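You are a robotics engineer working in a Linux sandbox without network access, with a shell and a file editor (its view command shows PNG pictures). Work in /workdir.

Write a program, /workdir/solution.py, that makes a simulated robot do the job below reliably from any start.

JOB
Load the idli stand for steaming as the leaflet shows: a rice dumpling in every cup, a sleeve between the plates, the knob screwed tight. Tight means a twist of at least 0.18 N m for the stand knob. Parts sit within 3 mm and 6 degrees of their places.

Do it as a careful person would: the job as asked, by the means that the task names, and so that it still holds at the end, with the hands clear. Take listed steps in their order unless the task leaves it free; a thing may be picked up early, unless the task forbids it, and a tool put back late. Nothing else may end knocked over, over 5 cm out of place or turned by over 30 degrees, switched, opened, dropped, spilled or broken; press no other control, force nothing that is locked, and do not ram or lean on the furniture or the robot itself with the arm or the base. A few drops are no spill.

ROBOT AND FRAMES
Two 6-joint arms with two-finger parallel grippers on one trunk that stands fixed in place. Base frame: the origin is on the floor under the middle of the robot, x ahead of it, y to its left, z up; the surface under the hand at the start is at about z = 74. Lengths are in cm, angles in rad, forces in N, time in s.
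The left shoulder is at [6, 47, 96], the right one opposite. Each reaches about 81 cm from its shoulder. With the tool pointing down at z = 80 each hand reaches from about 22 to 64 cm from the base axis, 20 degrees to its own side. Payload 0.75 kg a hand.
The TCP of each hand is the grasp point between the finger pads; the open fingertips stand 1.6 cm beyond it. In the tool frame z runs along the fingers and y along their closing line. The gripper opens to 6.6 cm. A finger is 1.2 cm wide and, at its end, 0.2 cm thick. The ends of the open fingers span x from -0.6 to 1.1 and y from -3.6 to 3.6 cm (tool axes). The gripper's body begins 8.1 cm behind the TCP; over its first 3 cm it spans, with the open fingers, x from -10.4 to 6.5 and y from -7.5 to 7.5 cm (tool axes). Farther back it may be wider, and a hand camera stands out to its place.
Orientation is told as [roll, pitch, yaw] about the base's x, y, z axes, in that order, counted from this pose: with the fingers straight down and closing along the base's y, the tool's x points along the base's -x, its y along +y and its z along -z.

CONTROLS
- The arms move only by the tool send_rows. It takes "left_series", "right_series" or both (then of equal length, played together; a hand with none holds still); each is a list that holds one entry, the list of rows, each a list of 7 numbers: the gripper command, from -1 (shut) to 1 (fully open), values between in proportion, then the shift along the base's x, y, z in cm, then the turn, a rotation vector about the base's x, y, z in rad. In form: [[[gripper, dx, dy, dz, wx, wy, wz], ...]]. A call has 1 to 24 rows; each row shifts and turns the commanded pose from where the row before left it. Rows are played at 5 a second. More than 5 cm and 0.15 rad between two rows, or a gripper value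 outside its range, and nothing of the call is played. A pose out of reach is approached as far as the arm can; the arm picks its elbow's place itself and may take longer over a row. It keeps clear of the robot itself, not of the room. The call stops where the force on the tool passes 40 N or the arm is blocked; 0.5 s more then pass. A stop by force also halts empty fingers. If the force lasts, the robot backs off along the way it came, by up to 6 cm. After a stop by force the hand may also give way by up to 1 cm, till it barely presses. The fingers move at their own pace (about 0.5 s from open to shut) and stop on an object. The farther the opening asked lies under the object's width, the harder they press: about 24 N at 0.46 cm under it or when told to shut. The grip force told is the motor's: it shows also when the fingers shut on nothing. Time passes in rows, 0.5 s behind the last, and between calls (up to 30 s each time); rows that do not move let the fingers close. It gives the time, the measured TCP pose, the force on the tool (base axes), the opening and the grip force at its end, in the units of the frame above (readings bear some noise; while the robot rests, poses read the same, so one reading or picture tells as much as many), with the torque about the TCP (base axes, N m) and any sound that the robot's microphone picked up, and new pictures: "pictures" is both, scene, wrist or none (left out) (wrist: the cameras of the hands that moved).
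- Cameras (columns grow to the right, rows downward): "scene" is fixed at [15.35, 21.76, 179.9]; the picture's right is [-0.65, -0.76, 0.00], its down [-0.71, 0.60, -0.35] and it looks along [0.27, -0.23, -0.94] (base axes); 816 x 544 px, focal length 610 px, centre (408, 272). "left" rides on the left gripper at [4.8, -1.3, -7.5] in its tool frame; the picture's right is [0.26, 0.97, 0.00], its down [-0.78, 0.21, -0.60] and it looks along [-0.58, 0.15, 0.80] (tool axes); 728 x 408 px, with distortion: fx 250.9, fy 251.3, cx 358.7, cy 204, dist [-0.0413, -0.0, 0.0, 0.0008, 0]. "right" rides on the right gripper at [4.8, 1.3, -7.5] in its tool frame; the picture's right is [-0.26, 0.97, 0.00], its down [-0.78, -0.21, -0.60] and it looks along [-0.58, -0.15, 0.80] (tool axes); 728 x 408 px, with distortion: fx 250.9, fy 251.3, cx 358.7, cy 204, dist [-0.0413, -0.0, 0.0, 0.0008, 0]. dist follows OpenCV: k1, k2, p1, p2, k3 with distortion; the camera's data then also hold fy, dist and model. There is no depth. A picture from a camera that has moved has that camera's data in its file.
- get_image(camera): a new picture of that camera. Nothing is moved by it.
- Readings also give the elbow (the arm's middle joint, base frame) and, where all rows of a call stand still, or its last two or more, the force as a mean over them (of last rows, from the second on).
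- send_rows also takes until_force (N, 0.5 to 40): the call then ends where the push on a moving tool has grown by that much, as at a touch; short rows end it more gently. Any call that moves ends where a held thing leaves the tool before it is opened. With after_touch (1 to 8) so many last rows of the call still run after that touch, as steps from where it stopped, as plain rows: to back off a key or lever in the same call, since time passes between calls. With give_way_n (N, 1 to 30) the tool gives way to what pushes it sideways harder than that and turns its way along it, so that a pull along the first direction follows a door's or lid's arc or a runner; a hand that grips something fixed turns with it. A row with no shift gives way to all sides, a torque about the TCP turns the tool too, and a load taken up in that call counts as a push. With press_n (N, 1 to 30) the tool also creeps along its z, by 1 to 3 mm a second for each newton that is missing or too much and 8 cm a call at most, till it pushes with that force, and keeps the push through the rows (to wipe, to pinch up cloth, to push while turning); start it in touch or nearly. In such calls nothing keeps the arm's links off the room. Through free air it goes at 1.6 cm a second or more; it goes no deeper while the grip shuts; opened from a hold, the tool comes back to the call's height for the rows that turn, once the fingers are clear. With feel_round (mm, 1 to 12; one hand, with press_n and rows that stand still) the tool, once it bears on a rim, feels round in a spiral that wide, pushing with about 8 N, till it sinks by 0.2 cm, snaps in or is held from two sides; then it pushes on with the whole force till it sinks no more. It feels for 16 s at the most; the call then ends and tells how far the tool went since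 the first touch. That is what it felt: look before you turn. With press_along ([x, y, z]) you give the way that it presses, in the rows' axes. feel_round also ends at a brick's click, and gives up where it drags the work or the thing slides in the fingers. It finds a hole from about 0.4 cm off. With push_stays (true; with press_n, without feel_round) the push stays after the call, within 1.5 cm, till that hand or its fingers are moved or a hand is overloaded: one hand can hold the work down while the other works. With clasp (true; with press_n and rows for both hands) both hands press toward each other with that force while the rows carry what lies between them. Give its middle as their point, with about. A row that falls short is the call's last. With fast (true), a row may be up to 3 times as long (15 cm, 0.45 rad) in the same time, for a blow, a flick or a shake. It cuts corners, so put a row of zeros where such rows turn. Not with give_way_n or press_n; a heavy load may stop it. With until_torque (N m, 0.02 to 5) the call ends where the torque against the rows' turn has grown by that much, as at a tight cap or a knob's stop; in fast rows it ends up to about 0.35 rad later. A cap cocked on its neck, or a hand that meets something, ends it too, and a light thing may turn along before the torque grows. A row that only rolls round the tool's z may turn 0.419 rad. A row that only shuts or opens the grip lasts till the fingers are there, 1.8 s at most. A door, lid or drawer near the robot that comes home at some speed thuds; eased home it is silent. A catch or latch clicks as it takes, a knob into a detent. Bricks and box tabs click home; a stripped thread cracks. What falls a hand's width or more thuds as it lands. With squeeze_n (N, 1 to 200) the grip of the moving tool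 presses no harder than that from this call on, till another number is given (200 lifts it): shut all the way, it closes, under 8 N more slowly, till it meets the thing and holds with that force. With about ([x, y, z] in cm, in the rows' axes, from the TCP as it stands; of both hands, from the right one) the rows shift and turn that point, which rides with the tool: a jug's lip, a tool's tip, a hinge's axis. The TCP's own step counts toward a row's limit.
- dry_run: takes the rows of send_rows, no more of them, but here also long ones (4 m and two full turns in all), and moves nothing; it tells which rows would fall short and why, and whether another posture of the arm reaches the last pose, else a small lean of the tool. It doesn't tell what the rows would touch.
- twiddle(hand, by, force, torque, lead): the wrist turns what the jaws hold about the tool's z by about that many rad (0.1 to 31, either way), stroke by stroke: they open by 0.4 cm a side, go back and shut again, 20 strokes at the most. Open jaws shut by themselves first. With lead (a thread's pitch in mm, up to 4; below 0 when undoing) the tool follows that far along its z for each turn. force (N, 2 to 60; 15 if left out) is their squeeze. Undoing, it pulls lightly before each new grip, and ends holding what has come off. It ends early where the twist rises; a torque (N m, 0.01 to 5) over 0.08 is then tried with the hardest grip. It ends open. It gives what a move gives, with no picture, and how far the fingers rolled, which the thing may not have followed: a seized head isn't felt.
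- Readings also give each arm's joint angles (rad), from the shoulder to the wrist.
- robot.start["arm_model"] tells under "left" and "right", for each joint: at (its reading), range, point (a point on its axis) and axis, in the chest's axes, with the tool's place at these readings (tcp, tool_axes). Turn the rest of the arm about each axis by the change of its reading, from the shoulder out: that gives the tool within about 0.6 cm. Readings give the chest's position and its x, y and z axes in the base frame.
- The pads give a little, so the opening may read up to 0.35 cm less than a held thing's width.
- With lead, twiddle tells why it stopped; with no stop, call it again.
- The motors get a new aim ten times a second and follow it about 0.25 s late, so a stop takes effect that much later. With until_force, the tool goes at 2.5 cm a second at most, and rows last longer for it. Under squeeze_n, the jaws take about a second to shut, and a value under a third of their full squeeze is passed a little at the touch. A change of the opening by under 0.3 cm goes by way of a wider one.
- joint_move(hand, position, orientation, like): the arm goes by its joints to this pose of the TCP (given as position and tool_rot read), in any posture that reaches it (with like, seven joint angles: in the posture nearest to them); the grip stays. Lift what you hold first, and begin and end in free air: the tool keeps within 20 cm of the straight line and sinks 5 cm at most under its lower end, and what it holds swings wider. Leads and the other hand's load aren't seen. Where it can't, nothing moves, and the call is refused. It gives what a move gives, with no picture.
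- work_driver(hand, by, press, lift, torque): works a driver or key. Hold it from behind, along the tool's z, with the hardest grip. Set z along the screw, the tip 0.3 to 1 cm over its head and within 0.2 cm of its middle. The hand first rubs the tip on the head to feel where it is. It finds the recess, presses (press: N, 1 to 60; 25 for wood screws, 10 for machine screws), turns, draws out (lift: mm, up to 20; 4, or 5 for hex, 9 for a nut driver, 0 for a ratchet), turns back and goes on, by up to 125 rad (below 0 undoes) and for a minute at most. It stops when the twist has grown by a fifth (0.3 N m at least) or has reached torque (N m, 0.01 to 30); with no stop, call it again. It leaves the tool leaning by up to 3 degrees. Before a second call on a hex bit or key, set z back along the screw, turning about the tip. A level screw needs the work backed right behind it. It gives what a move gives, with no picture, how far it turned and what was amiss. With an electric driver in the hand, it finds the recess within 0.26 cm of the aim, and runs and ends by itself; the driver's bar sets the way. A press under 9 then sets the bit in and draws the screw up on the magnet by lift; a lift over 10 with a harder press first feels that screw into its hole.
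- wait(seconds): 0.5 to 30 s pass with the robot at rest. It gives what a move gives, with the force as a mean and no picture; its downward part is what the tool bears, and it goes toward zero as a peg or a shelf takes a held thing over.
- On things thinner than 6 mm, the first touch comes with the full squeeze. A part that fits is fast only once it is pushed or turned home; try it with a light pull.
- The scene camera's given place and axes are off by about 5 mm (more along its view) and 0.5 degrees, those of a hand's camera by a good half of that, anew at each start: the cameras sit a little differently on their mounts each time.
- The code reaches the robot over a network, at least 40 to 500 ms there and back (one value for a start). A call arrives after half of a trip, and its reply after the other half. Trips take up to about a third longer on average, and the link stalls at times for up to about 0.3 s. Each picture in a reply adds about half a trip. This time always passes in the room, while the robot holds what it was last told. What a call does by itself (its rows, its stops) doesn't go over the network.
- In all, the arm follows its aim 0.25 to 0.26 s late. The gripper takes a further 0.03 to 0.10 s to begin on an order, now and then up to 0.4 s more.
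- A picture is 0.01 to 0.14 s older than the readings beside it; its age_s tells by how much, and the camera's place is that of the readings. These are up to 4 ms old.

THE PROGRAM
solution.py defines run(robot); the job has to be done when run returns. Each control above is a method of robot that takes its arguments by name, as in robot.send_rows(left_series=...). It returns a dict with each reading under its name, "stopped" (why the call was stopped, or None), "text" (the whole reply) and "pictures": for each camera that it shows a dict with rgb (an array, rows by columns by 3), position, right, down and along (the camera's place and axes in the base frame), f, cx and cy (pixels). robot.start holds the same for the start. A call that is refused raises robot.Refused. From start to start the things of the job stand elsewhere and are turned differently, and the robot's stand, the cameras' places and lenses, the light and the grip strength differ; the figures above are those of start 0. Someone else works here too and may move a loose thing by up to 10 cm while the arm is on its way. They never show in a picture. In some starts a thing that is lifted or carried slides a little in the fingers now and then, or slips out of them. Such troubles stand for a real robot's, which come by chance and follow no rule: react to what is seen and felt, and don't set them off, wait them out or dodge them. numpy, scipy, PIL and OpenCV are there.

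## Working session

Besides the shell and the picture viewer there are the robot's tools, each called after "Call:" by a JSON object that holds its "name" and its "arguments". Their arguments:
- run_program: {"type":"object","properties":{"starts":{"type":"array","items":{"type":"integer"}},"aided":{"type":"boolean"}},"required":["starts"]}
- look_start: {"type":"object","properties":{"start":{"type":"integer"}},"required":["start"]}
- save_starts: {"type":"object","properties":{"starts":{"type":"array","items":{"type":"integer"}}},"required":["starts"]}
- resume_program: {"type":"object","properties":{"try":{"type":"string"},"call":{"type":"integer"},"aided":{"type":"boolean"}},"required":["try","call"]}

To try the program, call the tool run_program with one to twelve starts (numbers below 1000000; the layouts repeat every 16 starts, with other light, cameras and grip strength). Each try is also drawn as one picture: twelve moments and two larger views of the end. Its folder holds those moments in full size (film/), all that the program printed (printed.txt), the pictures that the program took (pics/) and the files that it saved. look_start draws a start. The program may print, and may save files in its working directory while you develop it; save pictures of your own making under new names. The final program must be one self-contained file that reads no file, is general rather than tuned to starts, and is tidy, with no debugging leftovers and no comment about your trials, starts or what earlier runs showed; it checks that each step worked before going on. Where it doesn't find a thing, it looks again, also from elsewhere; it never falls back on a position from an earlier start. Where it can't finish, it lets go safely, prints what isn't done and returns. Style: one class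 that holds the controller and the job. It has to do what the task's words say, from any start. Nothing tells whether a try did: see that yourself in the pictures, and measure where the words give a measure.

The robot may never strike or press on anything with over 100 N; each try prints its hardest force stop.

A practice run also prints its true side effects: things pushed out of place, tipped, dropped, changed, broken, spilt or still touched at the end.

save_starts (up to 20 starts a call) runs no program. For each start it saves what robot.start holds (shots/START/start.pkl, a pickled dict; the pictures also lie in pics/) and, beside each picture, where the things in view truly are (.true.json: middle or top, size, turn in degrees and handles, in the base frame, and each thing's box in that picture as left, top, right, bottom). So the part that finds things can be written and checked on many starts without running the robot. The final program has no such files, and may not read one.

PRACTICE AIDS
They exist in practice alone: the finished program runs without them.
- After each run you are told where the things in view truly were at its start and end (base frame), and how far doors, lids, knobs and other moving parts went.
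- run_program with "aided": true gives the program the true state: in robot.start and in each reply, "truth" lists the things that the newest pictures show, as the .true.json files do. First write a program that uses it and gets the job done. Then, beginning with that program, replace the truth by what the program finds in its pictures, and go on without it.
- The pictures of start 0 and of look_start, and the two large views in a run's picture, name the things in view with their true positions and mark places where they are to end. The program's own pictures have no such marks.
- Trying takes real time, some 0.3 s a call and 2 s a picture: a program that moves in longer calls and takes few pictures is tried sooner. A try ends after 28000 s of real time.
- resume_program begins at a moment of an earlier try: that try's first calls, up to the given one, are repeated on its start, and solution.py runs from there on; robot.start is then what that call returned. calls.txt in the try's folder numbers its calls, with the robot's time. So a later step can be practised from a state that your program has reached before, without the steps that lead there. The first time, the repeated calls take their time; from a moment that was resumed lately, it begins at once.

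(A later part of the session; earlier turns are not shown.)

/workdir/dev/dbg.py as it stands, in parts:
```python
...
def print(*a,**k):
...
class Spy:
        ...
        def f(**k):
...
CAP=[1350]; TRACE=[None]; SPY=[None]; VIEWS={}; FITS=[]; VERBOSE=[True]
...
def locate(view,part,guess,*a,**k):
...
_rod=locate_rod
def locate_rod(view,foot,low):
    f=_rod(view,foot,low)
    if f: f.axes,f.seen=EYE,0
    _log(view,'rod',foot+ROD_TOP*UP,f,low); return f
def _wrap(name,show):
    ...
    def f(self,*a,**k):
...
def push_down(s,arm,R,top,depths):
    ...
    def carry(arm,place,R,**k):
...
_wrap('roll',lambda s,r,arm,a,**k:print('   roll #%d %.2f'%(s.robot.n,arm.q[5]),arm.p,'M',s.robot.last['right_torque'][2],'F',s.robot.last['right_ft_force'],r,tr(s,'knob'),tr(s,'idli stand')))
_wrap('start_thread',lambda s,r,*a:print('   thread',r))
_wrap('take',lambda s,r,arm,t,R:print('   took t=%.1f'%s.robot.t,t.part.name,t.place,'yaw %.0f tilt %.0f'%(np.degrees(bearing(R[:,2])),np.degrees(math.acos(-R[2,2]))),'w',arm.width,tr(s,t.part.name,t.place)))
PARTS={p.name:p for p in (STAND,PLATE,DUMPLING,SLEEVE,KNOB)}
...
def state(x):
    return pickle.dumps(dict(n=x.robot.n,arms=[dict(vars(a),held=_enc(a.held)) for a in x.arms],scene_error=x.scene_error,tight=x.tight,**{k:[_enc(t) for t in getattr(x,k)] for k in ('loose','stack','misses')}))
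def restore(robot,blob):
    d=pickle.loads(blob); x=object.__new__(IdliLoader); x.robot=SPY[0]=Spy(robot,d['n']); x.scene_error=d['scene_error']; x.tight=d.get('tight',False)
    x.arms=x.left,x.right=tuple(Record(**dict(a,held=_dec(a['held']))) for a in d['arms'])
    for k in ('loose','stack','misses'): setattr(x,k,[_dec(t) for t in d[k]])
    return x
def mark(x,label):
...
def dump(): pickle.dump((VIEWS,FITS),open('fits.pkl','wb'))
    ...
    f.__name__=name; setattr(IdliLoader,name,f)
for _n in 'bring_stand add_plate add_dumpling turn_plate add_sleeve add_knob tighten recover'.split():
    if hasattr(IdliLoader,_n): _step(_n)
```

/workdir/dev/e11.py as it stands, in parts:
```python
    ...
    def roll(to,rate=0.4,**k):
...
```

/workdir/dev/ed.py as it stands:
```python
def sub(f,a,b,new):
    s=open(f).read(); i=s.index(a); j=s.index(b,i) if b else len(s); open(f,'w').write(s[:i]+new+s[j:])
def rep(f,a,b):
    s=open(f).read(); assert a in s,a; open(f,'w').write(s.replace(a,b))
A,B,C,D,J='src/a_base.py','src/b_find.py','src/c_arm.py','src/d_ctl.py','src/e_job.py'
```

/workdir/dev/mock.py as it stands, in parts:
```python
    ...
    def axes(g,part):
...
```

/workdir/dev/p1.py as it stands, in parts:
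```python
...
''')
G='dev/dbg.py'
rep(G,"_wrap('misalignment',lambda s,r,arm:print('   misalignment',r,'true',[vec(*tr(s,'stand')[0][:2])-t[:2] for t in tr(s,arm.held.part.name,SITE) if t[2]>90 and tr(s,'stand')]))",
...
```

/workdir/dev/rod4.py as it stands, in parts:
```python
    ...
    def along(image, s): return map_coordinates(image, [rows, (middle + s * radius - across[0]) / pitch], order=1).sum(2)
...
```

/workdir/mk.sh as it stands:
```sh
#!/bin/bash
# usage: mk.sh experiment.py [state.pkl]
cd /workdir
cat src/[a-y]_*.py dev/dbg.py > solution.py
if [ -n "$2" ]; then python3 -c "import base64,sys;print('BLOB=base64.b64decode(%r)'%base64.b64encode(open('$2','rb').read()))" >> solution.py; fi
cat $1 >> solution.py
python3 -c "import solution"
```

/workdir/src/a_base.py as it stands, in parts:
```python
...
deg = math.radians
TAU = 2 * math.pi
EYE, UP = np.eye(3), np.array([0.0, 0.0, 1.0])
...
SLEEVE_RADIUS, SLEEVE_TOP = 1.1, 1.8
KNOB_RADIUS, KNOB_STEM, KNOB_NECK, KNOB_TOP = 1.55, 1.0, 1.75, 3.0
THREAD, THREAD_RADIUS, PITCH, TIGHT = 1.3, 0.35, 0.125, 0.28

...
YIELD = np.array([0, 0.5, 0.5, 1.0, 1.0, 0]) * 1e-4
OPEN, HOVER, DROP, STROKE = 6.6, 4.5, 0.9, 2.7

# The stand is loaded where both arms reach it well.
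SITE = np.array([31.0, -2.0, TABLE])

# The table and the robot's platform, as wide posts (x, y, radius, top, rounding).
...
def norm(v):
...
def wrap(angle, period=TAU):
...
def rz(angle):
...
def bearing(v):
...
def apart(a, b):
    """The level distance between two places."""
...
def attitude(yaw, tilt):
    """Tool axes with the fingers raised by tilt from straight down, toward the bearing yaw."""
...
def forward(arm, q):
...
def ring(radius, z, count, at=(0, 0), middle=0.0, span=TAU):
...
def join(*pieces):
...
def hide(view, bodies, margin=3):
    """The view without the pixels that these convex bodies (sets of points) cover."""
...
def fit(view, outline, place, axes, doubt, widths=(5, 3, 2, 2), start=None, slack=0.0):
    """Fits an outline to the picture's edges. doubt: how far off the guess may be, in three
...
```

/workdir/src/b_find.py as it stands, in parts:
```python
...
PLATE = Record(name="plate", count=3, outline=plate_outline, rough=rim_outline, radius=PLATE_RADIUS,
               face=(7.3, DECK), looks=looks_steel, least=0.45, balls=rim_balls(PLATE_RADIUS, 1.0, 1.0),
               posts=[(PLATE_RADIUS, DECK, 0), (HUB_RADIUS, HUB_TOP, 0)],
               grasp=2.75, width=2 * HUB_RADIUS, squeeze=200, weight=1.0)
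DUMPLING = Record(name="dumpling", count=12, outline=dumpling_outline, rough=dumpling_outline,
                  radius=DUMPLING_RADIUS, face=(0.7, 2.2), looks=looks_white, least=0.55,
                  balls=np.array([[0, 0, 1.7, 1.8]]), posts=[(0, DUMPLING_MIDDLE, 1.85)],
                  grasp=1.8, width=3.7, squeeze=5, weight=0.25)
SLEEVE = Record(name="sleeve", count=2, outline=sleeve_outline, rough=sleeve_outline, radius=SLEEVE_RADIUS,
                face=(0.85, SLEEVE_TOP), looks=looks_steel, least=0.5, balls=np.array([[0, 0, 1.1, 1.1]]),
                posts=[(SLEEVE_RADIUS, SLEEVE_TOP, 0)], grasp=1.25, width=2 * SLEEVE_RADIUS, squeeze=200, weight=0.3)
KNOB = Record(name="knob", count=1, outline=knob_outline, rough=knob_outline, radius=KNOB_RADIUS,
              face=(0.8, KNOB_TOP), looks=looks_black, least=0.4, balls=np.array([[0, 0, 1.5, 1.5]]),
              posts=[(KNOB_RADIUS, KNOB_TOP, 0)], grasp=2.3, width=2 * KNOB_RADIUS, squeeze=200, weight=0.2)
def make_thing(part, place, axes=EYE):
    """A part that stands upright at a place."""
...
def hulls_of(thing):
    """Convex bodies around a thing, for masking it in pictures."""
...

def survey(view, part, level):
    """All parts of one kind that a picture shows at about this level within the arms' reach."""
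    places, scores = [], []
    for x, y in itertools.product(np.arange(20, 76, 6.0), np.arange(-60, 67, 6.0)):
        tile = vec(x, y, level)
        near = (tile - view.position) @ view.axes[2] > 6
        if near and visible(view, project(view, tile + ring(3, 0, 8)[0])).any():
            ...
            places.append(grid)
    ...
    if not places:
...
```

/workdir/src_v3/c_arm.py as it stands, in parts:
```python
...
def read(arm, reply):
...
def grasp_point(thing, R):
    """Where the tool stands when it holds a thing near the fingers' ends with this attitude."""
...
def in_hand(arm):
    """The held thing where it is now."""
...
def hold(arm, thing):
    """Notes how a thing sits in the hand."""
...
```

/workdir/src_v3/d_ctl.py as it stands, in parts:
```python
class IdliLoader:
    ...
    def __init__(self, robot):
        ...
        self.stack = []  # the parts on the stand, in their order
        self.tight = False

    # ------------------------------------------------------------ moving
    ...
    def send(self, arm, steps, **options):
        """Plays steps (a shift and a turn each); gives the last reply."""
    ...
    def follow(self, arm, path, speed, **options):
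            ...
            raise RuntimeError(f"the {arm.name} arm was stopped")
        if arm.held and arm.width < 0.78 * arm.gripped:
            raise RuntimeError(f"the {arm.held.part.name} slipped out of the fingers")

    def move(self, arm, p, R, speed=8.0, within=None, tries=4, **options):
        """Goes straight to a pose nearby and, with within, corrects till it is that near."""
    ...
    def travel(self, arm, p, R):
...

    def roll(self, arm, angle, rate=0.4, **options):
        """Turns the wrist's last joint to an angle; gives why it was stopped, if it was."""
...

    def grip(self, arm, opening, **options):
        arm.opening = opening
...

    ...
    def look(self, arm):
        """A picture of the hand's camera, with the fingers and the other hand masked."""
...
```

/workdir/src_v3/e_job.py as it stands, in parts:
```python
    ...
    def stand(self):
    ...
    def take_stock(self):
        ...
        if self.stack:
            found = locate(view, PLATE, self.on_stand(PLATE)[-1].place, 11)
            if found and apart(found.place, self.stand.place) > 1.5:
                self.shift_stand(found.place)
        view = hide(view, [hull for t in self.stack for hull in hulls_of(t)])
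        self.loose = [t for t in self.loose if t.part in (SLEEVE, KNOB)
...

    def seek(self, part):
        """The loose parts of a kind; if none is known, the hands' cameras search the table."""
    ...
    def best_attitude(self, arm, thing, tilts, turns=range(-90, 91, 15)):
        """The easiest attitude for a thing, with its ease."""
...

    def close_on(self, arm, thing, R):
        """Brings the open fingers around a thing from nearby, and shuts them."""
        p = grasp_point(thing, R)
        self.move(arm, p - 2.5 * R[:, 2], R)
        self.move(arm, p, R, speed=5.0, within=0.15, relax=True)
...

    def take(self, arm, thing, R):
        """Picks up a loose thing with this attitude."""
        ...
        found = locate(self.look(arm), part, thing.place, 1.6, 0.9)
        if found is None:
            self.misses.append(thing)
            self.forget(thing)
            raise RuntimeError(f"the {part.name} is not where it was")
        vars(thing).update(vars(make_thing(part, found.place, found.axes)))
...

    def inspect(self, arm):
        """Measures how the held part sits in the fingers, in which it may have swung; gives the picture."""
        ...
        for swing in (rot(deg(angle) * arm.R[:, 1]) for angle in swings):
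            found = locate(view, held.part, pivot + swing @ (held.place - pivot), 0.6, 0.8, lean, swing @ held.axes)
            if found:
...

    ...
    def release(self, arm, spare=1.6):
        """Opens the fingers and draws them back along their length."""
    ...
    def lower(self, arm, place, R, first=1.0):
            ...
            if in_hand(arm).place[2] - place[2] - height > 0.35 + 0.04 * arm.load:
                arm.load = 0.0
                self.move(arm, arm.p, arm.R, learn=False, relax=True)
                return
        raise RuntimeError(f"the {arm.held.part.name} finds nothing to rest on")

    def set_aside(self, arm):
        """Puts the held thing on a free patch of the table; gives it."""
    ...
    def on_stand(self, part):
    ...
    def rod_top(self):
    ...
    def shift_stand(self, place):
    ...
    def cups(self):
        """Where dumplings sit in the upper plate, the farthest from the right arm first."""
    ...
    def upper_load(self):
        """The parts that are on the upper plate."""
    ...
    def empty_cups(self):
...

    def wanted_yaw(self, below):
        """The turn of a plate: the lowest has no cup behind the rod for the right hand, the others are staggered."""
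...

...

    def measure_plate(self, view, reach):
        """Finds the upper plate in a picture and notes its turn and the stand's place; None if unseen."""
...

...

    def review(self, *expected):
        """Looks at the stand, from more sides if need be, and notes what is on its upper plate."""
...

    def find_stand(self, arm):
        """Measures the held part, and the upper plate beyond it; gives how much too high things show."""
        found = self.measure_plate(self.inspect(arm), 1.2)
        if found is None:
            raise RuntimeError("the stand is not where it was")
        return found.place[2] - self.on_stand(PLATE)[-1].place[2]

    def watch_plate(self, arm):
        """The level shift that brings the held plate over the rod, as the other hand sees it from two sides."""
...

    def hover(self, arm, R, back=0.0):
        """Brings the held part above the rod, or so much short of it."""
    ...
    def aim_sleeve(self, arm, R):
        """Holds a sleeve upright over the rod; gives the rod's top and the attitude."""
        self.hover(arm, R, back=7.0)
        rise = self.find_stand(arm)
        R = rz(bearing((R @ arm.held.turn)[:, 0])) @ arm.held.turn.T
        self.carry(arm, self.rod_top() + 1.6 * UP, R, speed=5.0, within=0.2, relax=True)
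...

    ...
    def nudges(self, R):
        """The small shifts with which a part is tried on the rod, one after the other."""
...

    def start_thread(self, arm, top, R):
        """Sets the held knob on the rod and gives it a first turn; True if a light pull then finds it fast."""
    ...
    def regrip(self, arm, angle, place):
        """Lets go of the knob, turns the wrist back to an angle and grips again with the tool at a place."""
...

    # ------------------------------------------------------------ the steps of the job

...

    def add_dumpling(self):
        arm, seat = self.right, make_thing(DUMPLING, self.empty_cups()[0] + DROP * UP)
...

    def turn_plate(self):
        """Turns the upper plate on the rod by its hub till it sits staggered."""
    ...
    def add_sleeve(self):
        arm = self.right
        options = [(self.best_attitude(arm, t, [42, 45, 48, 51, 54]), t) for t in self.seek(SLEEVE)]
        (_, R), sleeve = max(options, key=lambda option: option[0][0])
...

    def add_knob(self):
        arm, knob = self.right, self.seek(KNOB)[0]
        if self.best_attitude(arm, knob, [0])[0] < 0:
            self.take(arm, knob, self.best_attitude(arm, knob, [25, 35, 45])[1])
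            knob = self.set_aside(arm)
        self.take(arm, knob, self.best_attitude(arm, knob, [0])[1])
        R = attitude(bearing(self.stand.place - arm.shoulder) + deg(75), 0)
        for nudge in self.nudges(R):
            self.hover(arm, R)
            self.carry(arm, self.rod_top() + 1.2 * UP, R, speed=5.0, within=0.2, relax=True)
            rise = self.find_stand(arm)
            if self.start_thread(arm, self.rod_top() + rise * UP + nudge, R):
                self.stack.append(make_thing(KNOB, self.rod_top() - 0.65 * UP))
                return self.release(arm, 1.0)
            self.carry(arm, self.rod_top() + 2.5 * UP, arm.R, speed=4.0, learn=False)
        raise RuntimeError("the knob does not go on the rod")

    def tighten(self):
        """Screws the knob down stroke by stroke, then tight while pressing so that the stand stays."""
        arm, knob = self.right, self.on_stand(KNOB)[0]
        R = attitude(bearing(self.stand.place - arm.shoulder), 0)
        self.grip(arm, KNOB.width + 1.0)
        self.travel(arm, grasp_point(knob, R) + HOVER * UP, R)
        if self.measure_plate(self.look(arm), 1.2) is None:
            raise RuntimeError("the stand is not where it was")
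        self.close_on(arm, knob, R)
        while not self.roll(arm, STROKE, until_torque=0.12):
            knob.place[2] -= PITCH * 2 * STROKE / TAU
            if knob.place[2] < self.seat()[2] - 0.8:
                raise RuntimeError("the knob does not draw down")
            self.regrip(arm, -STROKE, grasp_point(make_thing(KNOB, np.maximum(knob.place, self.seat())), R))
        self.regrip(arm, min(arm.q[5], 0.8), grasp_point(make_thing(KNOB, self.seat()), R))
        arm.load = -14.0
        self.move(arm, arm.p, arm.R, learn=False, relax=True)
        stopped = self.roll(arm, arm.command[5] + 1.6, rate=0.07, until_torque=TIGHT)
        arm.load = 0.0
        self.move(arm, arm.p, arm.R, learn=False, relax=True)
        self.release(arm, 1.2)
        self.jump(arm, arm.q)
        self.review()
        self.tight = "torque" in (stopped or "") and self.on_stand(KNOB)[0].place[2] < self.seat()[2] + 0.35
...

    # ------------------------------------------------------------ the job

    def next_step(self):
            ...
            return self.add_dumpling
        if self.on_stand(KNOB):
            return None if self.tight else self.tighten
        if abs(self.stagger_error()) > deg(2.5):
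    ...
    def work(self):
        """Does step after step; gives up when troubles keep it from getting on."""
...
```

```bash
cd /workdir && cp -r src src_v4 && cat > dev/edit1.py <<'EOF'
import sys; sys.path.insert(0,'dev')
from ed import *
rep(A,"THREAD, THREAD_RADIUS, PITCH, TIGHT = 1.3, 0.35, 0.125, 0.28","THREAD, THREAD_RADIUS, PITCH = 1.3, 0.35, 0.125")
rep(A,"OPEN, HOVER, DROP, STROKE = 6.6, 4.5, 0.9, 2.7\n","""OPEN, HOVER, DROP, STROKE = 6.6, 4.5, 0.9, 2.7

# The wrist's torque (N m, its friction included) at which the knob begins to bear, and is tight.
SNUG, TIGHT = 0.12, 0.3
""")
rep(B,"looks=looks_black, least=0.4,","looks=looks_black, least=0.62,")
sub(B,"def locate_rod(","def survey(",open(B).read()[open(B).read().index("def locate_rod("):open(B).read().index("def survey(")]+'''def has_sleeve(view, place):
    """Whether the bore that ends the stack at a place is seen a sleeve's height farther up."""
    def end(eye):
        return join(ring(SLEEVE_RADIUS - 0.03, 0, 30), ring(0.58, 0, 20, middle=bearing(eye), span=3.4))

    low, high = (fit(view, end, place + z * UP, EYE, [0.08] * 3 + [0] * 3, (2, 2)).quality for z in (0, SLEEVE_TOP))
    return high > low + 0.05


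''')
sub(D,"    def roll(self","    def grip(self",'''    def roll(self, arm, angle):
        """Turns the wrist's last joint to an angle; gives the torque on the tool about the upright."""
        turn = forward(arm, arm.command)[1][:, 2] * (angle - arm.command[5])
        count = int(norm(turn) / 0.4) + 1
        reply = self.send(arm, [np.r_[0, 0, 0, turn / count]] * count)
        if reply["stopped"]:
            arm.command, arm.adrift = arm.q, True
            raise RuntimeError(f"the {arm.name} wrist was stopped")
        arm.command = np.r_[arm.command[:5], angle]
        return reply[arm.name + "_torque"][2]

    def press(self, arm, force):
        """Bears down where the hand is, with this force in N."""
        if arm.load != -force:
            arm.load = -force
            self.move(arm, arm.p, arm.R, learn=False, relax=True)

''')
rep(D,"        self.tight = False\n","        self.settled = 0  # how many plates were found rightly turned\n        self.recentred = 0  # how often a dumpling was set right in its cup\n        self.tight = False\n")

# lower
rep(J,'''                arm.load = 0.0
                self.move(arm, arm.p, arm.R, learn=False, relax=True)
                return
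''','''                return self.press(arm, 0)
''')
rep(J,"0.6, 0.8, lean, swing @ held.axes)","0.6, 0.8, lean, swing @ held.axes,\n                           lenient=held.part is KNOB)")

# the stand's place and turn
sub(J,"    def measure_plate(","    def review(",'''    def update_stand(self, found):
        """Notes the stand's place and turn from a sighting of its upper plate."""
        plates = self.on_stand(PLATE)
        plate = plates[-1]
        as_one = apart(found.place, plate.place) > 0.8 or len(plates) == self.settled
        self.shift_stand(found.place)
        turn = rz(wrap(bearing(found.axes[:, 0]) - bearing(plate.axes[:, 0]), TAU / 4))
        for t in self.stack if as_one else self.upper_load() + [plate]:
            t.place, t.axes = plate.place + turn @ (t.place - plate.place), turn @ t.axes

    def measure_plate(self, view, reach):
        """Finds the upper plate in a picture and notes its turn and the stand's place; None if unseen."""
        plate = self.on_stand(PLATE)[-1]
        hands = [in_hand(arm) for arm in self.arms if arm.held]
        view = hide(view, [hull for t in self.upper_load() + hands for hull in hulls_of(t)])
        tries = (locate(view, PLATE, plate.place, reach, 0.5, 0.01, axes) for axes in (plate.axes, None))
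        found = max((f for f in tries if f and abs(f.place[2] - plate.place[2]) < 1),
                    key=lambda f: f.quality, default=None)
        if found:
            self.update_stand(found)
        return found

    def trace_stand(self, view):
        """Looks all over a picture for the upper plate, in case the loaded stand was moved."""
        plate = self.on_stand(PLATE)[-1]
        found = min(survey(view, PLATE, plate.place[2]), key=lambda f: apart(f.place, plate.place), default=None)
        if found and 1.5 < apart(found.place, plate.place) < 13:
            self.update_stand(found)

    def sits(self, view, part, place, rise):
        """The part as it is seen at about a place, or None; rise is how much too high this picture shows things."""
        shown = place + rise * UP
        if part is SLEEVE:
            return make_thing(part, place) if has_sleeve(view, shown) else None
        if part is KNOB:
            found = locate(view, KNOB, shown + 0.4 * UP, 0.3, 0.55)
            fits = found and apart(found.place, place) < 0.5 and -0.4 < found.place[2] - shown[2] < 1.1
        else:
            found = locate(view, DUMPLING, shown, 0.6, 0.15)
            fits = found and apart(found.place, place) < 0.9 and abs(found.place[2] - shown[2]) < 0.35
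            if fits:
                start = np.r_[found.place[:2], shown[2]]
                found = fit(view, dumpling_outline, shown, EYE, [0.5, 0.5, 0.02, 0, 0, 0], start=start)
        return make_thing(part, found.place - rise * UP) if fits else None

''')
rep(J,'''            found = locate(view, PLATE, self.on_stand(PLATE)[-1].place, 11)
            if found and apart(found.place, self.stand.place) > 1.5:
                self.shift_stand(found.place)
''','''            self.trace_stand(view)
''')
rep(J,'''            if found is None:
                continue
            measured = True''','''            if found is None:
                self.trace_stand(view)
                continue
            measured = True''')
rep(J,'''    def wanted_yaw(''','''    def off_centre(self):
        """The dumplings on the upper plate that lie too far from the middles of their cups."""
        return [t for t in self.upper_load() if t.part is DUMPLING and min(apart(t.place, cup) for cup in self.cups()) > 0.22]

    def wanted_yaw(''')
sub(J,"    def find_stand(","    def watch_plate(",'''    def find_stand(self, arm):
        """Measures the held part, and the upper plate beyond it; gives how much too high things show."""
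        found = self.measure_plate(self.inspect(arm), 1.2)
        if found is None:
            raise RuntimeError("the stand is not where it was")
        return found.place[2] - self.on_stand(PLATE)[-1].place[2]

''')
rep(J,'''        self.hover(arm, R, back=7.0)
        rise = self.find_stand(arm)
''','''        self.hover(arm, R, back=3 + self.rod_top()[2] - self.seat()[2])
        before = self.stand.place
        rise = self.find_stand(arm)
        if apart(before, self.stand.place) < 0.6:
            self.shift_stand(before)
''')
sub(J,"    def start_thread(","    # ------------------------------------------------------------ the steps",'''    def regrip(self, arm, height):
        """Lets go of the knob, turns the wrist back and grips again with the tool at a height."""
        self.press(arm, 0)
        place = np.r_[arm.p[:2], height]
        self.grip(arm, KNOB.width + 1.0)
        self.roll(arm, -STROKE)
        self.move(arm, place, arm.R, speed=2.0, learn=False, relax=True)
        self.grip(arm, 0)
        if abs(arm.width - KNOB.width) > 0.4:
            raise RuntimeError("the knob was not gripped well")

''')
rep(J,'''    def close_on(self, arm, thing, R):
        """Brings the open fingers around a thing from nearby, and shuts them."""
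        p = grasp_point(thing, R)
''','''    def close_on(self, arm, thing, R, higher=0.0):
        """Brings the open fingers around a thing from nearby, and shuts them."""
        p = grasp_point(thing, R) + higher * UP
''')
sub(J,"    def add_dumpling(","    def turn_plate(",'''    def fill_cup(self, arm, cup, R, drop):
        """Lets the held dumpling, which hovers over a cup, down into it."""
        rise = self.find_stand(arm)
        cup = min(self.cups(), key=lambda each: apart(each, cup))
        self.carry(arm, cup + (rise + drop) * UP, R, speed=5.0, within=0.1, relax=True)
        self.release(arm, 0.9)
        self.stack.append(make_thing(DUMPLING, cup))
        if not self.empty_cups() or not self.sits(self.look(arm), DUMPLING, cup, rise):
            self.review()

    def add_dumpling(self):
        arm, seat = self.right, make_thing(DUMPLING, self.empty_cups()[0] + DROP * UP)
        leaving = {tilt: self.best_attitude(arm, seat, [tilt], range(-120, 121, 10)) for tilt in (12, 20, 28, 36)}
        for dumpling in sorted(self.seek(DUMPLING), key=lambda t: -t.place[0]):
            taking = {tilt: self.best_attitude(arm, dumpling, [tilt]) for tilt in leaving}
            tilt = max(leaving, key=lambda t: min(taking[t][0], leaving[t][0]) - 0.005 * t)
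            if min(taking[tilt][0], leaving[tilt][0]) > 0:
                break
        else:
            raise RuntimeError("no dumpling is within reach")
        self.take(arm, dumpling, taking[tilt][1])
        R = leaving[tilt][1]
        self.travel(arm, seat.place + 3 * UP - R @ arm.held.offset, R)
        self.fill_cup(arm, seat.place, R, DROP)

    def centre_dumpling(self):
        """Takes up a dumpling that lies off the middle of its cup, and puts it in anew."""
        arm, dumpling = self.right, self.off_centre()[0]
        self.recentred += 1
        self.stack = [t for t in self.stack if t is not dumpling]
        R = self.best_attitude(arm, make_thing(DUMPLING, dumpling.place + 0.5 * UP), (12, 20, 28), range(-120, 121, 10))[1]
        self.stack.append(dumpling)
        self.grip(arm, DUMPLING.width + 1.1)
        self.travel(arm, grasp_point(dumpling, R) - HOVER * R[:, 2], R)
        found = locate(self.look(arm), DUMPLING, dumpling.place, 0.6, 0.4)
        if found is None:
            raise RuntimeError("the dumpling is not where it was")
        self.stack.pop()
        self.close_on(arm, found, R, higher=0.45)
        hold(arm, found)
        self.carry(arm, found.place + 3 * UP, R, speed=5.0, relax=True)
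        self.fill_cup(arm, dumpling.place, R, DROP - 0.45)

''')
rep(J,'''        arm = self.right
        options = [(self.best''','''        arm, self.settled = self.right, len(self.on_stand(PLATE))
        options = [(self.best''')
sub(J,"    def add_knob(","    # ------------------------------------------------------------ the job",'''    def add_knob(self):
        """Sets the knob on the rod from above and gives it a first turn."""
        arm, knob, self.settled = self.right, self.seek(KNOB)[0], PLATE.count
        if self.best_attitude(arm, knob, [0])[0] < 0:
            self.take(arm, knob, self.best_attitude(arm, knob, [25, 35, 45])[1])
            knob = self.set_aside(arm)
        self.take(arm, knob, self.best_attitude(arm, knob, [0])[1])
        R = attitude(bearing(self.stand.place - arm.shoulder) + deg(75), 0)
        for nudge in self.nudges(R):
            self.hover(arm, R)
            self.carry(arm, self.rod_top() + 1.2 * UP, R, speed=5.0, within=0.2, relax=True)
            top = self.find_stand(arm) * UP + self.rod_top() + nudge
            if self.push_down(arm, R, top, [1.0]) and in_hand(arm).place[2] < top[2] - 0.35:
                arm.held = None
                self.stack.append(make_thing(KNOB, self.rod_top() - 0.65 * UP))
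                self.roll(arm, STROKE)
                self.press(arm, 0)
                return self.release(arm, 1.0)
            self.carry(arm, top + 2.5 * UP, R, speed=4.0, learn=False)
        raise RuntimeError("the knob does not go on the rod")

    def tighten(self):
        """Screws the knob down and tight, bearing down on it so that the stand does not turn along."""
        arm, knob = self.right, self.on_stand(KNOB)[0]
        R = attitude(bearing(self.stand.place - arm.shoulder), 0)
        self.grip(arm, KNOB.width + 1.0)
        self.travel(arm, grasp_point(knob, R) + HOVER * UP, R)
        found = self.measure_plate(self.look(arm), 1.2)
        if found is None:
            raise RuntimeError("the stand is not where it was")
        self.close_on(arm, knob, R)
        torques, turned = [0.0], 0.0
        while torques[-1] < TIGHT:
            if turned > 55 or sum(torque > SNUG for torque in torques) > 20:
                raise RuntimeError("the knob does not get tight")
            step, force = (0.25, 22) if max(torques[-2:]) > SNUG else (0.9, 10)
            if arm.q[5] + step > STROKE + 0.15:
                self.regrip(arm, grasp_point(knob, R)[2])
            self.press(arm, force)
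            torques.append(self.roll(arm, arm.command[5] + step))
            turned += step
            knob.place[2] = max(knob.place[2] - PITCH * step / TAU, self.seat()[2])
        self.press(arm, 0)
        self.release(arm, 1.2)
        self.review()
        self.tight = self.on_stand(KNOB)[0].place[2] < self.seat()[2] + 0.35
        if not self.tight:
            raise RuntimeError("the knob has not come down on the plate")

''')
rep(J,'''        if self.on_stand(KNOB):
''','''        if self.off_centre() and self.recentred < 8:
            return self.centre_dumpling
        if self.on_stand(KNOB):
''')
rep(J,'''        if arm.held and arm.width < 0.78 * arm.gripped:
            arm.held, arm.load = None, 0.0
        if arm.held:
''','''        if not arm.held or arm.width < 0.78 * arm.gripped:
            arm.held, arm.load = None, 0.0
        if arm.held:
''')
EOF
python3 dev/edit1.py && python3 - <<'EOF'
import sys; sys.path.insert(0,'dev')
from ed import *
G='dev/dbg.py'
rep(G,"_wrap('start_thread',lambda s,r,*a:print('   thread',r))\n","")
rep(G,"tight=x.tight,","tight=x.tight,settled=x.settled,recentred=x.recentred,")
rep(G,"x.tight=d.get('tight',False)","x.tight=d.get('tight',False); x.settled=d.get('settled',0); x.recentred=d.get('recentred',0)")
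rep(G,"add_dumpling turn_plate","add_dumpling centre_dumpling set_upright turn_plate")
EOF
cat dev/e11.py dev/e10.py | head -60; cat dev/cen.py; ls runs/021_start5 | head -50; grep "==" runs/021_start5/log.txt
```

```text
def run(robot):
    x=restore(robot,BLOB); L,R=x.arms; VERBOSE[0]=1; arm=R
    x.stack.pop()
    def T(l):
        o=x.robot.last; a=tall(x)
        print(l,'#%d t=%.1f'%(x.robot.n,o['time']),arm.p,'q5 %.3f/%.3f'%(arm.q[5],arm.command[5]),'w',arm.width,'F',o['right_ft_force'],'M',o['right_torque'][2],[t[1:] for t in a if t[0] in('knob','stand')],[t[4] for t in a if t[0]=='plate'])
    def roll(to,rate=0.4,**k):
        by=to-arm.command[5]; n=int(abs(by)/rate)+1; ax=forward(arm,arm.command)[1][:,2]
        o=x.send(arm,[np.r_[0,0,0,ax*by/n]]*n,**k)
        if o['stopped']: arm.command=arm.q.copy()
        else: arm.command=np.r_[arm.command[:5],to]
        return o['stopped']
    try:
        A=attitude(bearing(x.stand.place - arm.shoulder), 0)
        x.look(L); T('start'); print([t['name'] for t in x.robot.truth])
        x.carry(arm,x.rod_top()+0.6*UP,A,speed=2.0,within=0.1); T('over')
        for h in (0.2,-0.2,-0.6,-0.8):
            x.carry(arm,x.rod_top()+h*UP,A,speed=1.5,learn=False); T('down %.1f %s'%(h,in_hand(arm).place))
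        p0=arm.p.copy(); arm.held=None; arm.load=0
        for k in range(14):
            s=roll(2.7,until_torque=0.12); T('stroke %d'%k)
            if s: break
            x.grip(arm,4.0); roll(-2.7); T('   back')
            p0[2]-=0.08
            q=joints_for(arm,np.r_[p0],arm.R)
            x.move(arm,p0,arm.R,speed=2.0,learn=False,relax=True); x.grip(arm,0); T('   shut')
        x.look(L); mark(x,'snug')
        for k in range(8):
            if arm.command[5]>2.9: break
            roll(arm.command[5]+0.06); T('tight %d'%k)
        x.look(L)
    except Exception as e: print('END',[f.name for f in traceback.extract_tb(e.__traceback__)],repr(e))
    dump()
def run(robot):
    x=restore(robot,BLOB); L,R=x.arms; VERBOSE[0]=2
    TRACE[0]=('left',['stand'])
    f=x.play
    def play(arm,path,*a,**k):
        r=f(arm,path,*a,**k)
        print('   goal',np.round(path[-1],3).tolist(),'q',np.round(arm.q,3).tolist(),'cmd',np.round(arm.command,3).tolist(),'p',arm.p,'bias',np.round(arm.bias,3).tolist(),x.robot.last['left_torque'])
        return r
    x.play=play
    try:
        arm, stand = x.left, x.seek(STAND)[0]
        x.take(arm, stand, x.best_attitude(arm, stand, [48], (-30, -40, -20, 30))[1])
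    except Exception as e: print('END',[f.name for f in traceback.extract_tb(e.__traceback__)],repr(e))
    x.look(L); print(tr(x,'stand')); x.overview(); dump()
import sys,glob,re,numpy as np,math
def offs(T):
    P=[t for t in T if t[0]=='plate']; out={}
    for d in T:
        if d[0]!='dumpl': continue
        p=[p for p in P if abs(d[3]-p[3]-.3)<.6]
        if not p: continue
        p=p[0]; rel=np.array(d[1:3])-p[1:3]
        cs=[4.5*np.array([math.cos(a),math.sin(a)]) for a in np.radians(p[4]-45+90*np.arange(4))]
        k=int(np.argmin([np.linalg.norm(rel-c) for c in cs])); e=rel-cs[k]; u=cs[k]/4.5
        out[(round(p[3]),k)]=(e,e@u,e@[-u[1],u[0]],d[5],round(math.degrees(math.atan2(u[1],u[0]))))
    return out
for run in sorted(glob.glob('runs/%s_*'%sys.argv[1])):
    first={}; last={}
    for l in open(run+'/log.txt'):
        if l.startswith('T ['):
            o=offs(eval(l[2:]))
            for k,v in o.items(): first.setdefault(k,v); last[k]=v
    print(run[5:],' '.join('%d/%d:%+.2f,%+.2f%s'%(k[0],v[4],v[1],v[2],'' if np.linalg.norm(last[k][0])<.27 else '(%.2f!)'%np.linalg.norm(last[k][0])) for k,v in sorted(first.items())), 'tilt',max([v[3] for v in last.values()]+[0]))
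calls.txt
film
film.png
fits.pkl
log.txt
pics
printed.txt
solution.py
state_103.pkl
state_119.pkl
state_133.pkl
state_148.pkl
state_177.pkl
state_210.pkl
state_223.pkl
state_238.pkl
state_255.pkl
state_26.pkl
state_272.pkl
state_298.pkl
state_329.pkl
state_344.pkl
state_357.pkl
state_365.pkl
state_375.pkl
state_391.pkl
state_405.pkl
state_446.pkl
state_499.pkl
state_54.pkl
state_85.pkl
== #26 t=52 bring_stand
== #54 t=92 add_plate
== #85 t=152 add_dumpling
== #103 t=182 add_dumpling
== #119 t=208 add_dumpling
== #133 t=232 add_dumpling
== #148 t=259 add_sleeve
== #177 t=306 add_plate
== #210 t=365 add_dumpling
== #223 t=384 add_dumpling
== #238 t=405 add_dumpling
== #255 t=431 add_dumpling
== #272 t=458 add_sleeve
== #298 t=497 add_plate
== #329 t=555 add_dumpling
== #344 t=579 add_dumpling
== #357 t=600 add_dumpling
== #365 t=614 recover
== #375 t=625 add_dumpling
== #391 t=649 add_dumpling
== #405 t=672 add_knob
== #446 t=733 tighten
== #499 t=831 end
```

```bash
cd /workdir && cat > dev/w.py <<'EOF'
def run(robot):
    x=restore(robot,BLOB); L,R=x.arms; VERBOSE[0]=1; CAP[0]=2000
    try:
        x.work()
        mark(x,'end')
    except Exception as e: print('END',[f.name for f in traceback.extract_tb(e.__traceback__)],repr(e))
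    dump()
EOF
./mk.sh dev/w.py runs/021_start5/state_405.pkl
```

```text
(no output)
```

Call:
{"name": "resume_program", "arguments": {"try": "021_start5", "call": 405, "aided": true}}

```text
start 5: the program ran to its end; ended at 920 s after 170 calls; force stops 0; side effects: none; picture: runs/022_start5/film.png
truly, at the start (base frame, cm): idli stand middle [55.1, 14.2, 82.2], turned -66.0 degrees; idli plate middle [48.5, 52.5, 76.5], turned 90.0 degrees; rice dumpling middle [43.3, -1.4, 76.6], turned 89.0 degrees; rice dumpling middle [43.5, -7.8, 76.6], turned 139.0 degrees; rice dumpling middle [43.1, -14.2, 76.6], turned -171.0 degrees; rice dumpling middle [43.2, -20.6, 76.6], turned -121.0 degrees; spacer sleeve middle [64.3, -3.2, 75.8], turned 89.0 degrees; idli plate middle [48.5, 35.5, 76.5], turned 107.0 degrees; rice dumpling middle [49.8, -1.8, 76.6], turned 109.0 degrees; rice dumpling middle [50.0, -8.2, 76.6], turned 159.0 degrees; rice dumpling middle [49.6, -14.6, 76.6], turned -151.0 degrees; rice dumpling middle [49.7, -21.0, 76.6], turned -101.0 degrees; spacer sleeve middle [64.2, -10.2, 75.8], turned 89.0 degrees; idli plate middle [62.7, 44.0, 76.5], turned 124.0 degrees; rice dumpling middle [56.3, -2.3, 76.6], turned 129.0 degrees; rice dumpling middle [56.5, -8.7, 76.6], turned 179.0 degrees
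truly, at the end (base frame, cm): idli stand middle [30.6, -1.8, 82.2], turned -90.0 degrees; idli plate middle [30.6, -1.8, 77.4], turned 54.0 degrees; rice dumpling middle [29.8, 2.7, 87.7], turned 39.0 degrees; rice dumpling middle [34.9, -0.9, 87.7], turned 83.0 degrees; rice dumpling middle [26.2, -2.6, 87.7], turned -136.0 degrees; rice dumpling middle [31.3, -6.1, 87.7], turned -99.0 degrees; spacer sleeve middle [30.5, -1.8, 84.9], turned 134.0 degrees; idli plate middle [30.5, -1.8, 82.4], turned 99.0 degrees; rice dumpling middle [27.8, -5.4, 82.7], turned -135.0 degrees; rice dumpling middle [27.0, 0.9, 82.7], turned -124.0 degrees; idli plate middle [30.5, -1.8, 87.4], turned 55.0 degrees; stand knob middle [30.6, -1.8, 90.6], turned 170.0 degrees; dumpling board middle [53.7, -11.5, 74.4], turned -91.0 degrees
```

```bash
cd /workdir; cut -c1-200 runs/022_start5/log.txt | grep -v SHIFT; python3 dev/cen.py 022
```

```text
== #405 t=0 add_knob
    #408 knob [ 62.61 -18.18  74.68] ('d', [-0.09, -0.06, 0.01], 'q 0.92 seen 1.00', [-0.1, -0.0, -0.0])
   took t=682.5 knob [ 62.53 -18.24  74.7 ] yaw 27 tilt 25 w 3.06 []
    #425 knob [ 30. -22.  74.] ('d', [0.18, 0.28, -0.24], 'q 0.84 seen 1.00', [0.0, 0.1, -0.0])
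   took t=711.6 knob [ 30.18 -21.72  73.76] yaw 0 tilt 0 w 3.05 []
    #436 knob [30.94 -2.65 91.41] ('d', [0.0, -0.06, 0.03], 'q 0.82 seen 0.62', [-2.4, 0.8, 88.8])
    #436 plate [31.02 -2.74 85.8 ] ('d', [0.03, -0.02, -0.06], 'q 0.86 seen 0.43', [-0.0, -0.1, 17.0])
    #436 plate [31.02 -2.74 85.8 ] ('d', [0.03, -0.03, -0.06], 'q 0.86 seen 0.43', [-0.0, -0.1, 17.0])
   PUSH #441 knob 0.6:[ 0.04 -0.11 -0.08][] -1.0:[ 0.08 -0.07  0.19][]
   PUSHED True
   roll #442 2.69 [30.86 -2.56 92.46] M 0.05 F [-2.9, -6.4, 10.6] 0.05 [] [(30.8, -1.9, 82.2, -87.0, 0)]
T [('stand', 30.8, -1.9, 82.2, -87.0, 0), ('plate', 30.8, -1.9, 77.4, 57.0, 0), ('dumpl', 29.8, 2.6, 87.7, 42.0, 0), ('dumpl', 35.1, -0.8, 87.7, 86.0, 0), ('dumpl', 26.4, -2.7, 87.7, -133.0, 0), ('dum
== #445 t=732 tighten
    #449 plate [31.05 -2.76 85.8 ] ('d', [-0.28, 0.53, -0.06], 'q 0.71 seen 0.48', [0.2, -0.1, 12.2])
    #449 plate [31.05 -2.76 85.8 ] ('d', [-0.29, 0.61, -0.19], 'q 0.71 seen 0.47', [0.4, -0.3, 11.8])
   roll #457 0.89 [30.85 -2.28 92.61] M -0.01 F [2.1, 2.4, 8.4] -0.01 [] [(30.8, -1.9, 82.2, -87.0, 0)]
   roll #458 1.79 [30.86 -2.28 92.58] M 0.05 F [0.8, 1.9, 14.8] 0.05 [] [(30.8, -1.9, 82.2, -87.0, 0)]
   roll #459 2.70 [30.86 -2.28 92.57] M 0.08 F [1.6, 1.3, 10.8] 0.08 [] [(30.8, -1.9, 82.2, -87.0, 0)]
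   roll #462 -2.69 [30.83 -2.22 92.54] M 0.0 F [0.2, 1.1, 0.4] 0.0 [] [(30.8, -1.9, 82.2, -87.0, 0)]
   roll #466 -1.79 [30.8  -2.26 92.23] M 0.05 F [2.0, 3.5, 13.0] 0.05 [] [(30.7, -1.9, 82.2, -87.0, 0)]
   roll #467 -0.90 [30.81 -2.24 92.22] M 0.02 F [0.0, 1.1, 6.0] 0.02 [] [(30.7, -1.9, 82.2, -87.0, 0)]
   roll #468 0.00 [30.83 -2.26 92.2 ] M 0.04 F [3.7, 4.5, 6.9] 0.04 [] [(30.7, -1.9, 82.2, -87.0, 0)]
   roll #469 0.90 [30.88 -2.3  92.18] M 0.01 F [1.8, 1.1, 6.8] 0.01 [] [(30.7, -1.9, 82.2, -87.0, 0)]
   roll #470 1.80 [30.87 -2.31 92.15] M 0.03 F [-0.3, 0.4, 10.5] 0.03 [] [(30.7, -1.9, 82.2, -87.0, 0)]
   roll #471 2.70 [30.84 -2.33 92.1 ] M 0.03 F [1.6, 4.3, 12.9] 0.03 [] [(30.7, -1.9, 82.2, -87.0, 0)]
   roll #474 -2.69 [30.8  -2.28 92.06] M -0.03 F [-0.2, -0.5, 0.0] -0.03 [] [(30.7, -1.9, 82.2, -87.0, 0)]
   roll #478 -1.80 [30.79 -2.3  92.03] M 0.08 F [2.2, 2.3, 15.1] 0.08 [] [(30.7, -1.9, 82.2, -87.0, 0)]
   roll #479 -0.89 [30.81 -2.3  92.  ] M 0.03 F [2.8, 2.3, 11.3] 0.03 [] [(30.7, -1.9, 82.2, -87.0, 0)]
   roll #480 0.01 [30.83 -2.28 91.96] M 0.03 F [1.4, 2.7, 10.5] 0.03 [] [(30.7, -1.9, 82.2, -87.0, 0)]
   roll #481 0.91 [30.82 -2.29 91.94] M 0.04 F [0.7, 0.5, 6.5] 0.04 [] [(30.7, -1.9, 82.2, -87.0, 0)]
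   roll #482 1.81 [30.82 -2.28 91.92] M -0.01 F [2.2, 3.4, 7.7] -0.01 [] [(30.7, -1.9, 82.2, -87.0, 0)]
   roll #483 2.71 [30.83 -2.31 91.87] M 0.0 F [-0.5, 0.2, 6.4] 0.0 [] [(30.7, -1.9, 82.2, -87.0, 0)]
   roll #486 -2.68 [30.83 -2.26 91.8 ] M 0.0 F [1.4, 0.7, 0.0] 0.0 [] [(30.7, -1.9, 82.2, -87.0, 0)]
   roll #490 -1.78 [30.9  -2.35 92.31] M 0.01 F [-0.8, 0.6, 14.8] 0.01 [] [(30.7, -1.9, 82.2, -87.0, 0)]
   roll #491 -0.89 [30.85 -2.4  92.28] M 0.04 F [-2.0, -2.6, 6.4] 0.04 [] [(30.7, -1.9, 82.2, -87.0, 0)]
   roll #492 0.02 [30.79 -2.39 92.22] M 0.01 F [0.3, 0.3, 9.9] 0.01 [] [(30.7, -1.9, 82.2, -87.0, 0)]
   roll #493 0.92 [30.73 -2.35 92.2 ] M 0.02 F [-1.5, 2.0, 6.5] 0.02 [] [(30.7, -1.9, 82.2, -87.0, 0)]
   roll #494 1.82 [30.72 -2.24 92.17] M 0.04 F [0.3, 1.4, 5.9] 0.04 [] [(30.7, -1.9, 82.2, -87.0, 0)]
   roll #495 2.71 [30.81 -2.26 92.13] M 0.05 F [1.9, 4.5, 7.1] 0.05 [] [(30.7, -1.9, 82.2, -86.0, 0)]
   roll #498 -2.69 [30.82 -2.2  92.04] M 0.02 F [0.2, 0.1, 0.4] 0.02 [] [(30.7, -1.9, 82.2, -86.0, 0)]
   roll #502 -1.78 [30.98 -2.37 92.15] M 0.04 F [-0.1, -1.5, 14.8] 0.04 [] [(30.7, -1.9, 82.2, -86.0, 0)]
   roll #503 -0.89 [30.88 -2.5  92.1 ] M 0.07 F [-3.1, -4.4, 8.0] 0.07 [] [(30.7, -1.9, 82.2, -86.0, 0)]
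   roll #504 0.02 [30.71 -2.47 92.05] M 0.0 F [-3.2, -5.4, 8.1] 0.0 [] [(30.7, -1.9, 82.2, -87.0, 0)]
   roll #505 0.92 [30.62 -2.36 92.02] M 0.04 F [-1.2, -1.7, 7.0] 0.04 [] [(30.7, -1.9, 82.2, -87.0, 0)]
   roll #506 1.81 [30.66 -2.24 91.98] M 0.04 F [0.0, 2.5, 5.9] 0.04 [] [(30.7, -1.9, 82.2, -87.0, 0)]
   roll #507 2.71 [30.78 -2.19 91.96] M 0.02 F [1.3, 4.5, 4.7] 0.02 [] [(30.7, -1.9, 82.2, -86.0, 0)]
   roll #510 -2.69 [30.79 -2.12 91.9 ] M 0.0 F [-0.8, -0.5, 0.1] 0.0 [] [(30.7, -1.9, 82.2, -86.0, 0)]
   roll #514 -1.79 [30.98 -2.39 92.04] M 0.06 F [-1.2, -4.2, 14.6] 0.06 [] [(30.7, -1.9, 82.2, -87.0, 0)]
   roll #515 -0.89 [30.87 -2.44 91.99] M 0.06 F [-2.5, -4.3, 15.3] 0.06 [] [(30.7, -1.8, 82.2, -87.0, 0)]
   roll #516 0.01 [30.67 -2.36 91.93] M 0.03 F [-3.5, -5.1, 7.8] 0.03 [] [(30.7, -1.7, 82.2, -88.0, 0)]
   roll #517 0.91 [30.53 -2.24 91.88] M 0.03 F [0.1, 1.8, 7.4] 0.03 [] [(30.7, -1.7, 82.2, -88.0, 0)]
   roll #518 1.81 [30.6  -2.07 91.87] M 0.05 F [0.7, 3.1, 9.5] 0.05 [] [(30.7, -1.7, 82.2, -88.0, 0)]
   roll #519 2.71 [30.72 -2.04 91.82] M 0.04 F [0.7, 3.6, 4.2] 0.04 [] [(30.6, -1.8, 82.2, -87.0, 0)]
   roll #522 -2.69 [30.72 -1.96 91.74] M -0.01 F [1.2, 3.0, 1.1] -0.01 [] [(30.6, -1.8, 82.2, -87.0, 0)]
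   roll #526 -1.79 [30.93 -2.3  91.7 ] M 0.04 F [-0.1, -2.5, 14.4] 0.04 [] [(30.6, -1.8, 82.2, -87.0, 0)]
   roll #527 -0.90 [30.82 -2.41 91.65] M 0.01 F [-2.9, -5.1, 12.8] 0.01 [] [(30.6, -1.8, 82.2, -87.0, 0)]
   roll #528 0.00 [30.57 -2.34 91.57] M 0.05 F [-3.5, -3.0, 11.2] 0.05 [] [(30.6, -1.7, 82.2, -88.0, 0)]
   roll #529 0.90 [30.42 -2.19 91.51] M 0.06 F [-2.0, 0.8, 9.5] 0.06 [] [(30.6, -1.7, 82.2, -88.0, 0)]
   roll #530 1.79 [30.48 -2.02 91.49] M 0.24 F [1.6, 4.4, 5.7] 0.24 [] [(30.6, -1.7, 82.2, -89.0, 0)]
   roll #532 2.01 [30.54 -2.07 91.38] M 0.4 F [3.7, 2.7, 18.0] 0.4 [] [(30.6, -1.8, 82.2, -90.0, 0)]
    #537 plate [30.77 -2.23 85.8 ] ('d', [-0.2, 0.14, -0.07], 'q 0.87 seen 0.53', [0.4, -0.2, 9.5])
    #537 plate [30.77 -2.23 85.8 ] ('d', [-0.2, 0.14, -0.07], 'q 0.87 seen 0.53', [0.4, -0.2, 9.5])
    #537 dumpling [29.83  2.34 85.98] ('d', [0.04, 0.0, 0.03], 'q 0.80 seen 1.00', [-0.0, -0.0, 0.0])
    #537 dumpling [35.01 -1.35 85.98] None
    #537 dumpling [26.13 -2.83 85.98] ('d', [0.03, 0.14, 0.04], 'q 0.89 seen 1.00', [-0.0, -0.0, 0.0])
    #537 dumpling [31.31 -6.53 85.98] ('d', [-0.03, 0.06, 0.05], 'q 0.80 seen 1.00', [-0.0, -0.0, 0.0])
    #537 knob [30.57 -2.09 89.33] ('d', [0.26, 0.03, -0.71], 'q 0.91 seen 1.00', [0.2, 0.1, 0.0])
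    #539 plate [30.57 -2.09 85.8 ] ('d', [0.07, -0.16, -0.01], 'q 0.83 seen 0.56', [0.1, 0.1, 9.0])
    #539 plate [30.57 -2.09 85.8 ] ('d', [0.07, -0.16, -0.01], 'q 0.83 seen 0.56', [0.0, 0.1, 9.0])
    #539 dumpling [35.09 -1.55 86.04] ('d', [0.3, 0.27, 0.01], 'q 0.65 seen 1.00', [-0.0, 0.0, -0.0])
T [('stand', 30.6, -1.8, 82.2, -90.0, 0), ('plate', 30.6, -1.8, 77.4, 54.0, 0), ('dumpl', 29.8, 2.7, 87.7, 39.0, 0), ('dumpl', 34.9, -0.9, 87.7, 83.0, 0), ('dumpl', 26.2, -2.4, 87.7, -136.0, 0), ('dum
== #539 t=866 centre_dumpling
    #542 dumpling [26.19 -2.68 86.05] ('d', [-0.04, -0.1, -0.01], 'q 0.87 seen 1.00', [0.0, -0.0, 0.0])
    #548 dumpling [26.22 -2.69 89.15] ('d', [-0.01, -0.04, -0.01], 'q 0.83 seen 0.72', [-0.2, -0.4, 0.3])
    #548 plate [30.64 -2.25 85.8 ] ('d', [-0.09, 0.03, -0.1], 'q 0.88 seen 0.41', [0.2, -0.1, 9.2])
    #548 plate [30.64 -2.25 85.8 ] ('d', [0.02, 0.15, -0.12], 'q 0.59 seen 0.40', [-0.3, -0.0, 9.1])
    #556 plate [30.55 -2.22 85.8 ] ('d', [0.04, 0.13, -0.05], 'q 0.86 seen 0.54', [0.3, -0.3, 9.4])
    #556 plate [30.55 -2.22 85.8 ] ('d', [0.04, 0.13, -0.05], 'q 0.86 seen 0.54', [0.3, -0.3, 9.4])
    #556 dumpling [29.85  2.35 86.  ] ('d', [-0.0, -0.03, 0.05], 'q 0.75 seen 1.00', [0.0, -0.0, 0.0])
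    #556 dumpling [35.03 -1.35 86.  ] None
    #556 dumpling [26.15 -2.82 86.  ] ('d', [0.09, 0.16, 0.05], 'q 0.92 seen 1.00', [-0.0, -0.0, 0.0])
    #556 dumpling [31.32 -6.53 86.  ] ('d', [-0.04, 0.05, 0.06], 'q 0.74 seen 1.00', [-0.0, -0.0, 0.0])
    #556 knob [30.59 -2.09 89.35] ('d', [0.38, 0.08, -0.79], 'q 0.96 seen 1.00', [0.2, 0.1, 0.0])
    #558 plate [30.59 -2.09 85.8 ] ('d', [0.04, -0.17, 0.01], 'q 0.85 seen 0.52', [-0.1, 0.1, 9.0])
    #558 plate [30.59 -2.09 85.8 ] ('d', [0.04, -0.17, 0.01], 'q 0.85 seen 0.52', [-0.1, 0.1, 9.0])
    #558 dumpling [35.07 -1.56 86.06] ('d', [0.29, 0.28, -0.0], 'q 0.61 seen 1.00', [-0.0, 0.0, -0.0])
T [('stand', 30.6, -1.8, 82.2, -90.0, 0), ('plate', 30.6, -1.8, 77.4, 54.0, 0), ('dumpl', 29.8, 2.7, 87.7, 39.0, 0), ('dumpl', 34.9, -0.9, 87.7, 83.0, 0), ('dumpl', 26.2, -2.4, 87.7, -136.0, 0), ('dum
== #558 t=895 centre_dumpling
    #561 dumpling [26.27 -2.65 86.05] ('d', [-0.03, -0.12, -0.01], 'q 0.94 seen 1.00', [-0.0, -0.0, 0.0])
    #566 dumpling [26.41 -2.57 89.19] ('d', [0.03, -0.04, -0.03], 'q 0.87 seen 0.70', [0.4, -0.4, 0.1])
    #566 plate [30.62 -2.26 85.8 ] ('d', [-0.05, 0.05, -0.1], 'q 0.84 seen 0.39', [0.1, -0.2, 9.2])
    #566 plate [30.62 -2.26 85.8 ] ('d', [0.06, 0.16, -0.14], 'q 0.62 seen 0.38', [-0.4, -0.1, 9.9])
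    #573 plate [30.58 -2.22 85.8 ] ('d', [0.01, 0.08, -0.04], 'q 0.88 seen 0.52', [0.3, -0.2, 9.4])
    #573 plate [30.58 -2.22 85.8 ] ('d', [0.01, 0.08, -0.04], 'q 0.88 seen 0.52', [0.3, -0.2, 9.4])
    #573 dumpling [29.85  2.3  86.01] ('d', [0.03, 0.0, 0.03], 'q 0.78 seen 1.00', [-0.0, -0.0, 0.0])
    #573 dumpling [35.02 -1.4  86.01] None
    #573 dumpling [26.15 -2.88 86.01] ('d', [0.05, -0.06, 0.02], 'q 0.86 seen 1.00', [0.0, -0.0, 0.0])
    #573 dumpling [31.32 -6.58 86.01] ('d', [-0.04, 0.06, 0.05], 'q 0.74 seen 1.00', [-0.0, -0.0, 0.0])
    #573 knob [30.59 -2.14 89.36] ('d', [0.22, 0.02, -0.68], 'q 0.97 seen 1.00', [0.3, 0.1, 0.0])
    #575 plate [30.59 -2.14 85.8 ] ('d', [0.05, -0.12, -0.01], 'q 0.84 seen 0.50', [0.0, 0.1, 8.9])
    #575 plate [30.59 -2.14 85.8 ] ('d', [0.05, -0.12, -0.01], 'q 0.83 seen 0.50', [-0.0, 0.1, 8.9])
    #575 dumpling [35.08 -1.56 86.04] ('d', [-0.03, 0.1, -0.01], 'q 0.56 seen 1.00', [-0.0, -0.0, -0.0])
T [('stand', 30.6, -1.8, 82.2, -90.0, 0), ('plate', 30.6, -1.8, 77.4, 54.0, 0), ('dumpl', 29.8, 2.7, 87.7, 39.0, 0), ('dumpl', 34.9, -0.9, 87.7, 83.0, 0), ('dumpl', 26.2, -2.6, 87.7, -136.0, 0), ('dum
== #575 t=920 end
022_start5 77/12:-0.11,-0.01 77/-78:-0.13,-0.11 82/57:-0.01,+0.06 82/147:-0.17,-0.05 82/-123:+0.05,-0.03 82/-33:-0.09,+0.00 87/13:+0.01,-0.02 87/103:-0.01,-0.11 87/-167:-0.11,-0.09 87/-77:+0.01,-0.02 tilt 0
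```

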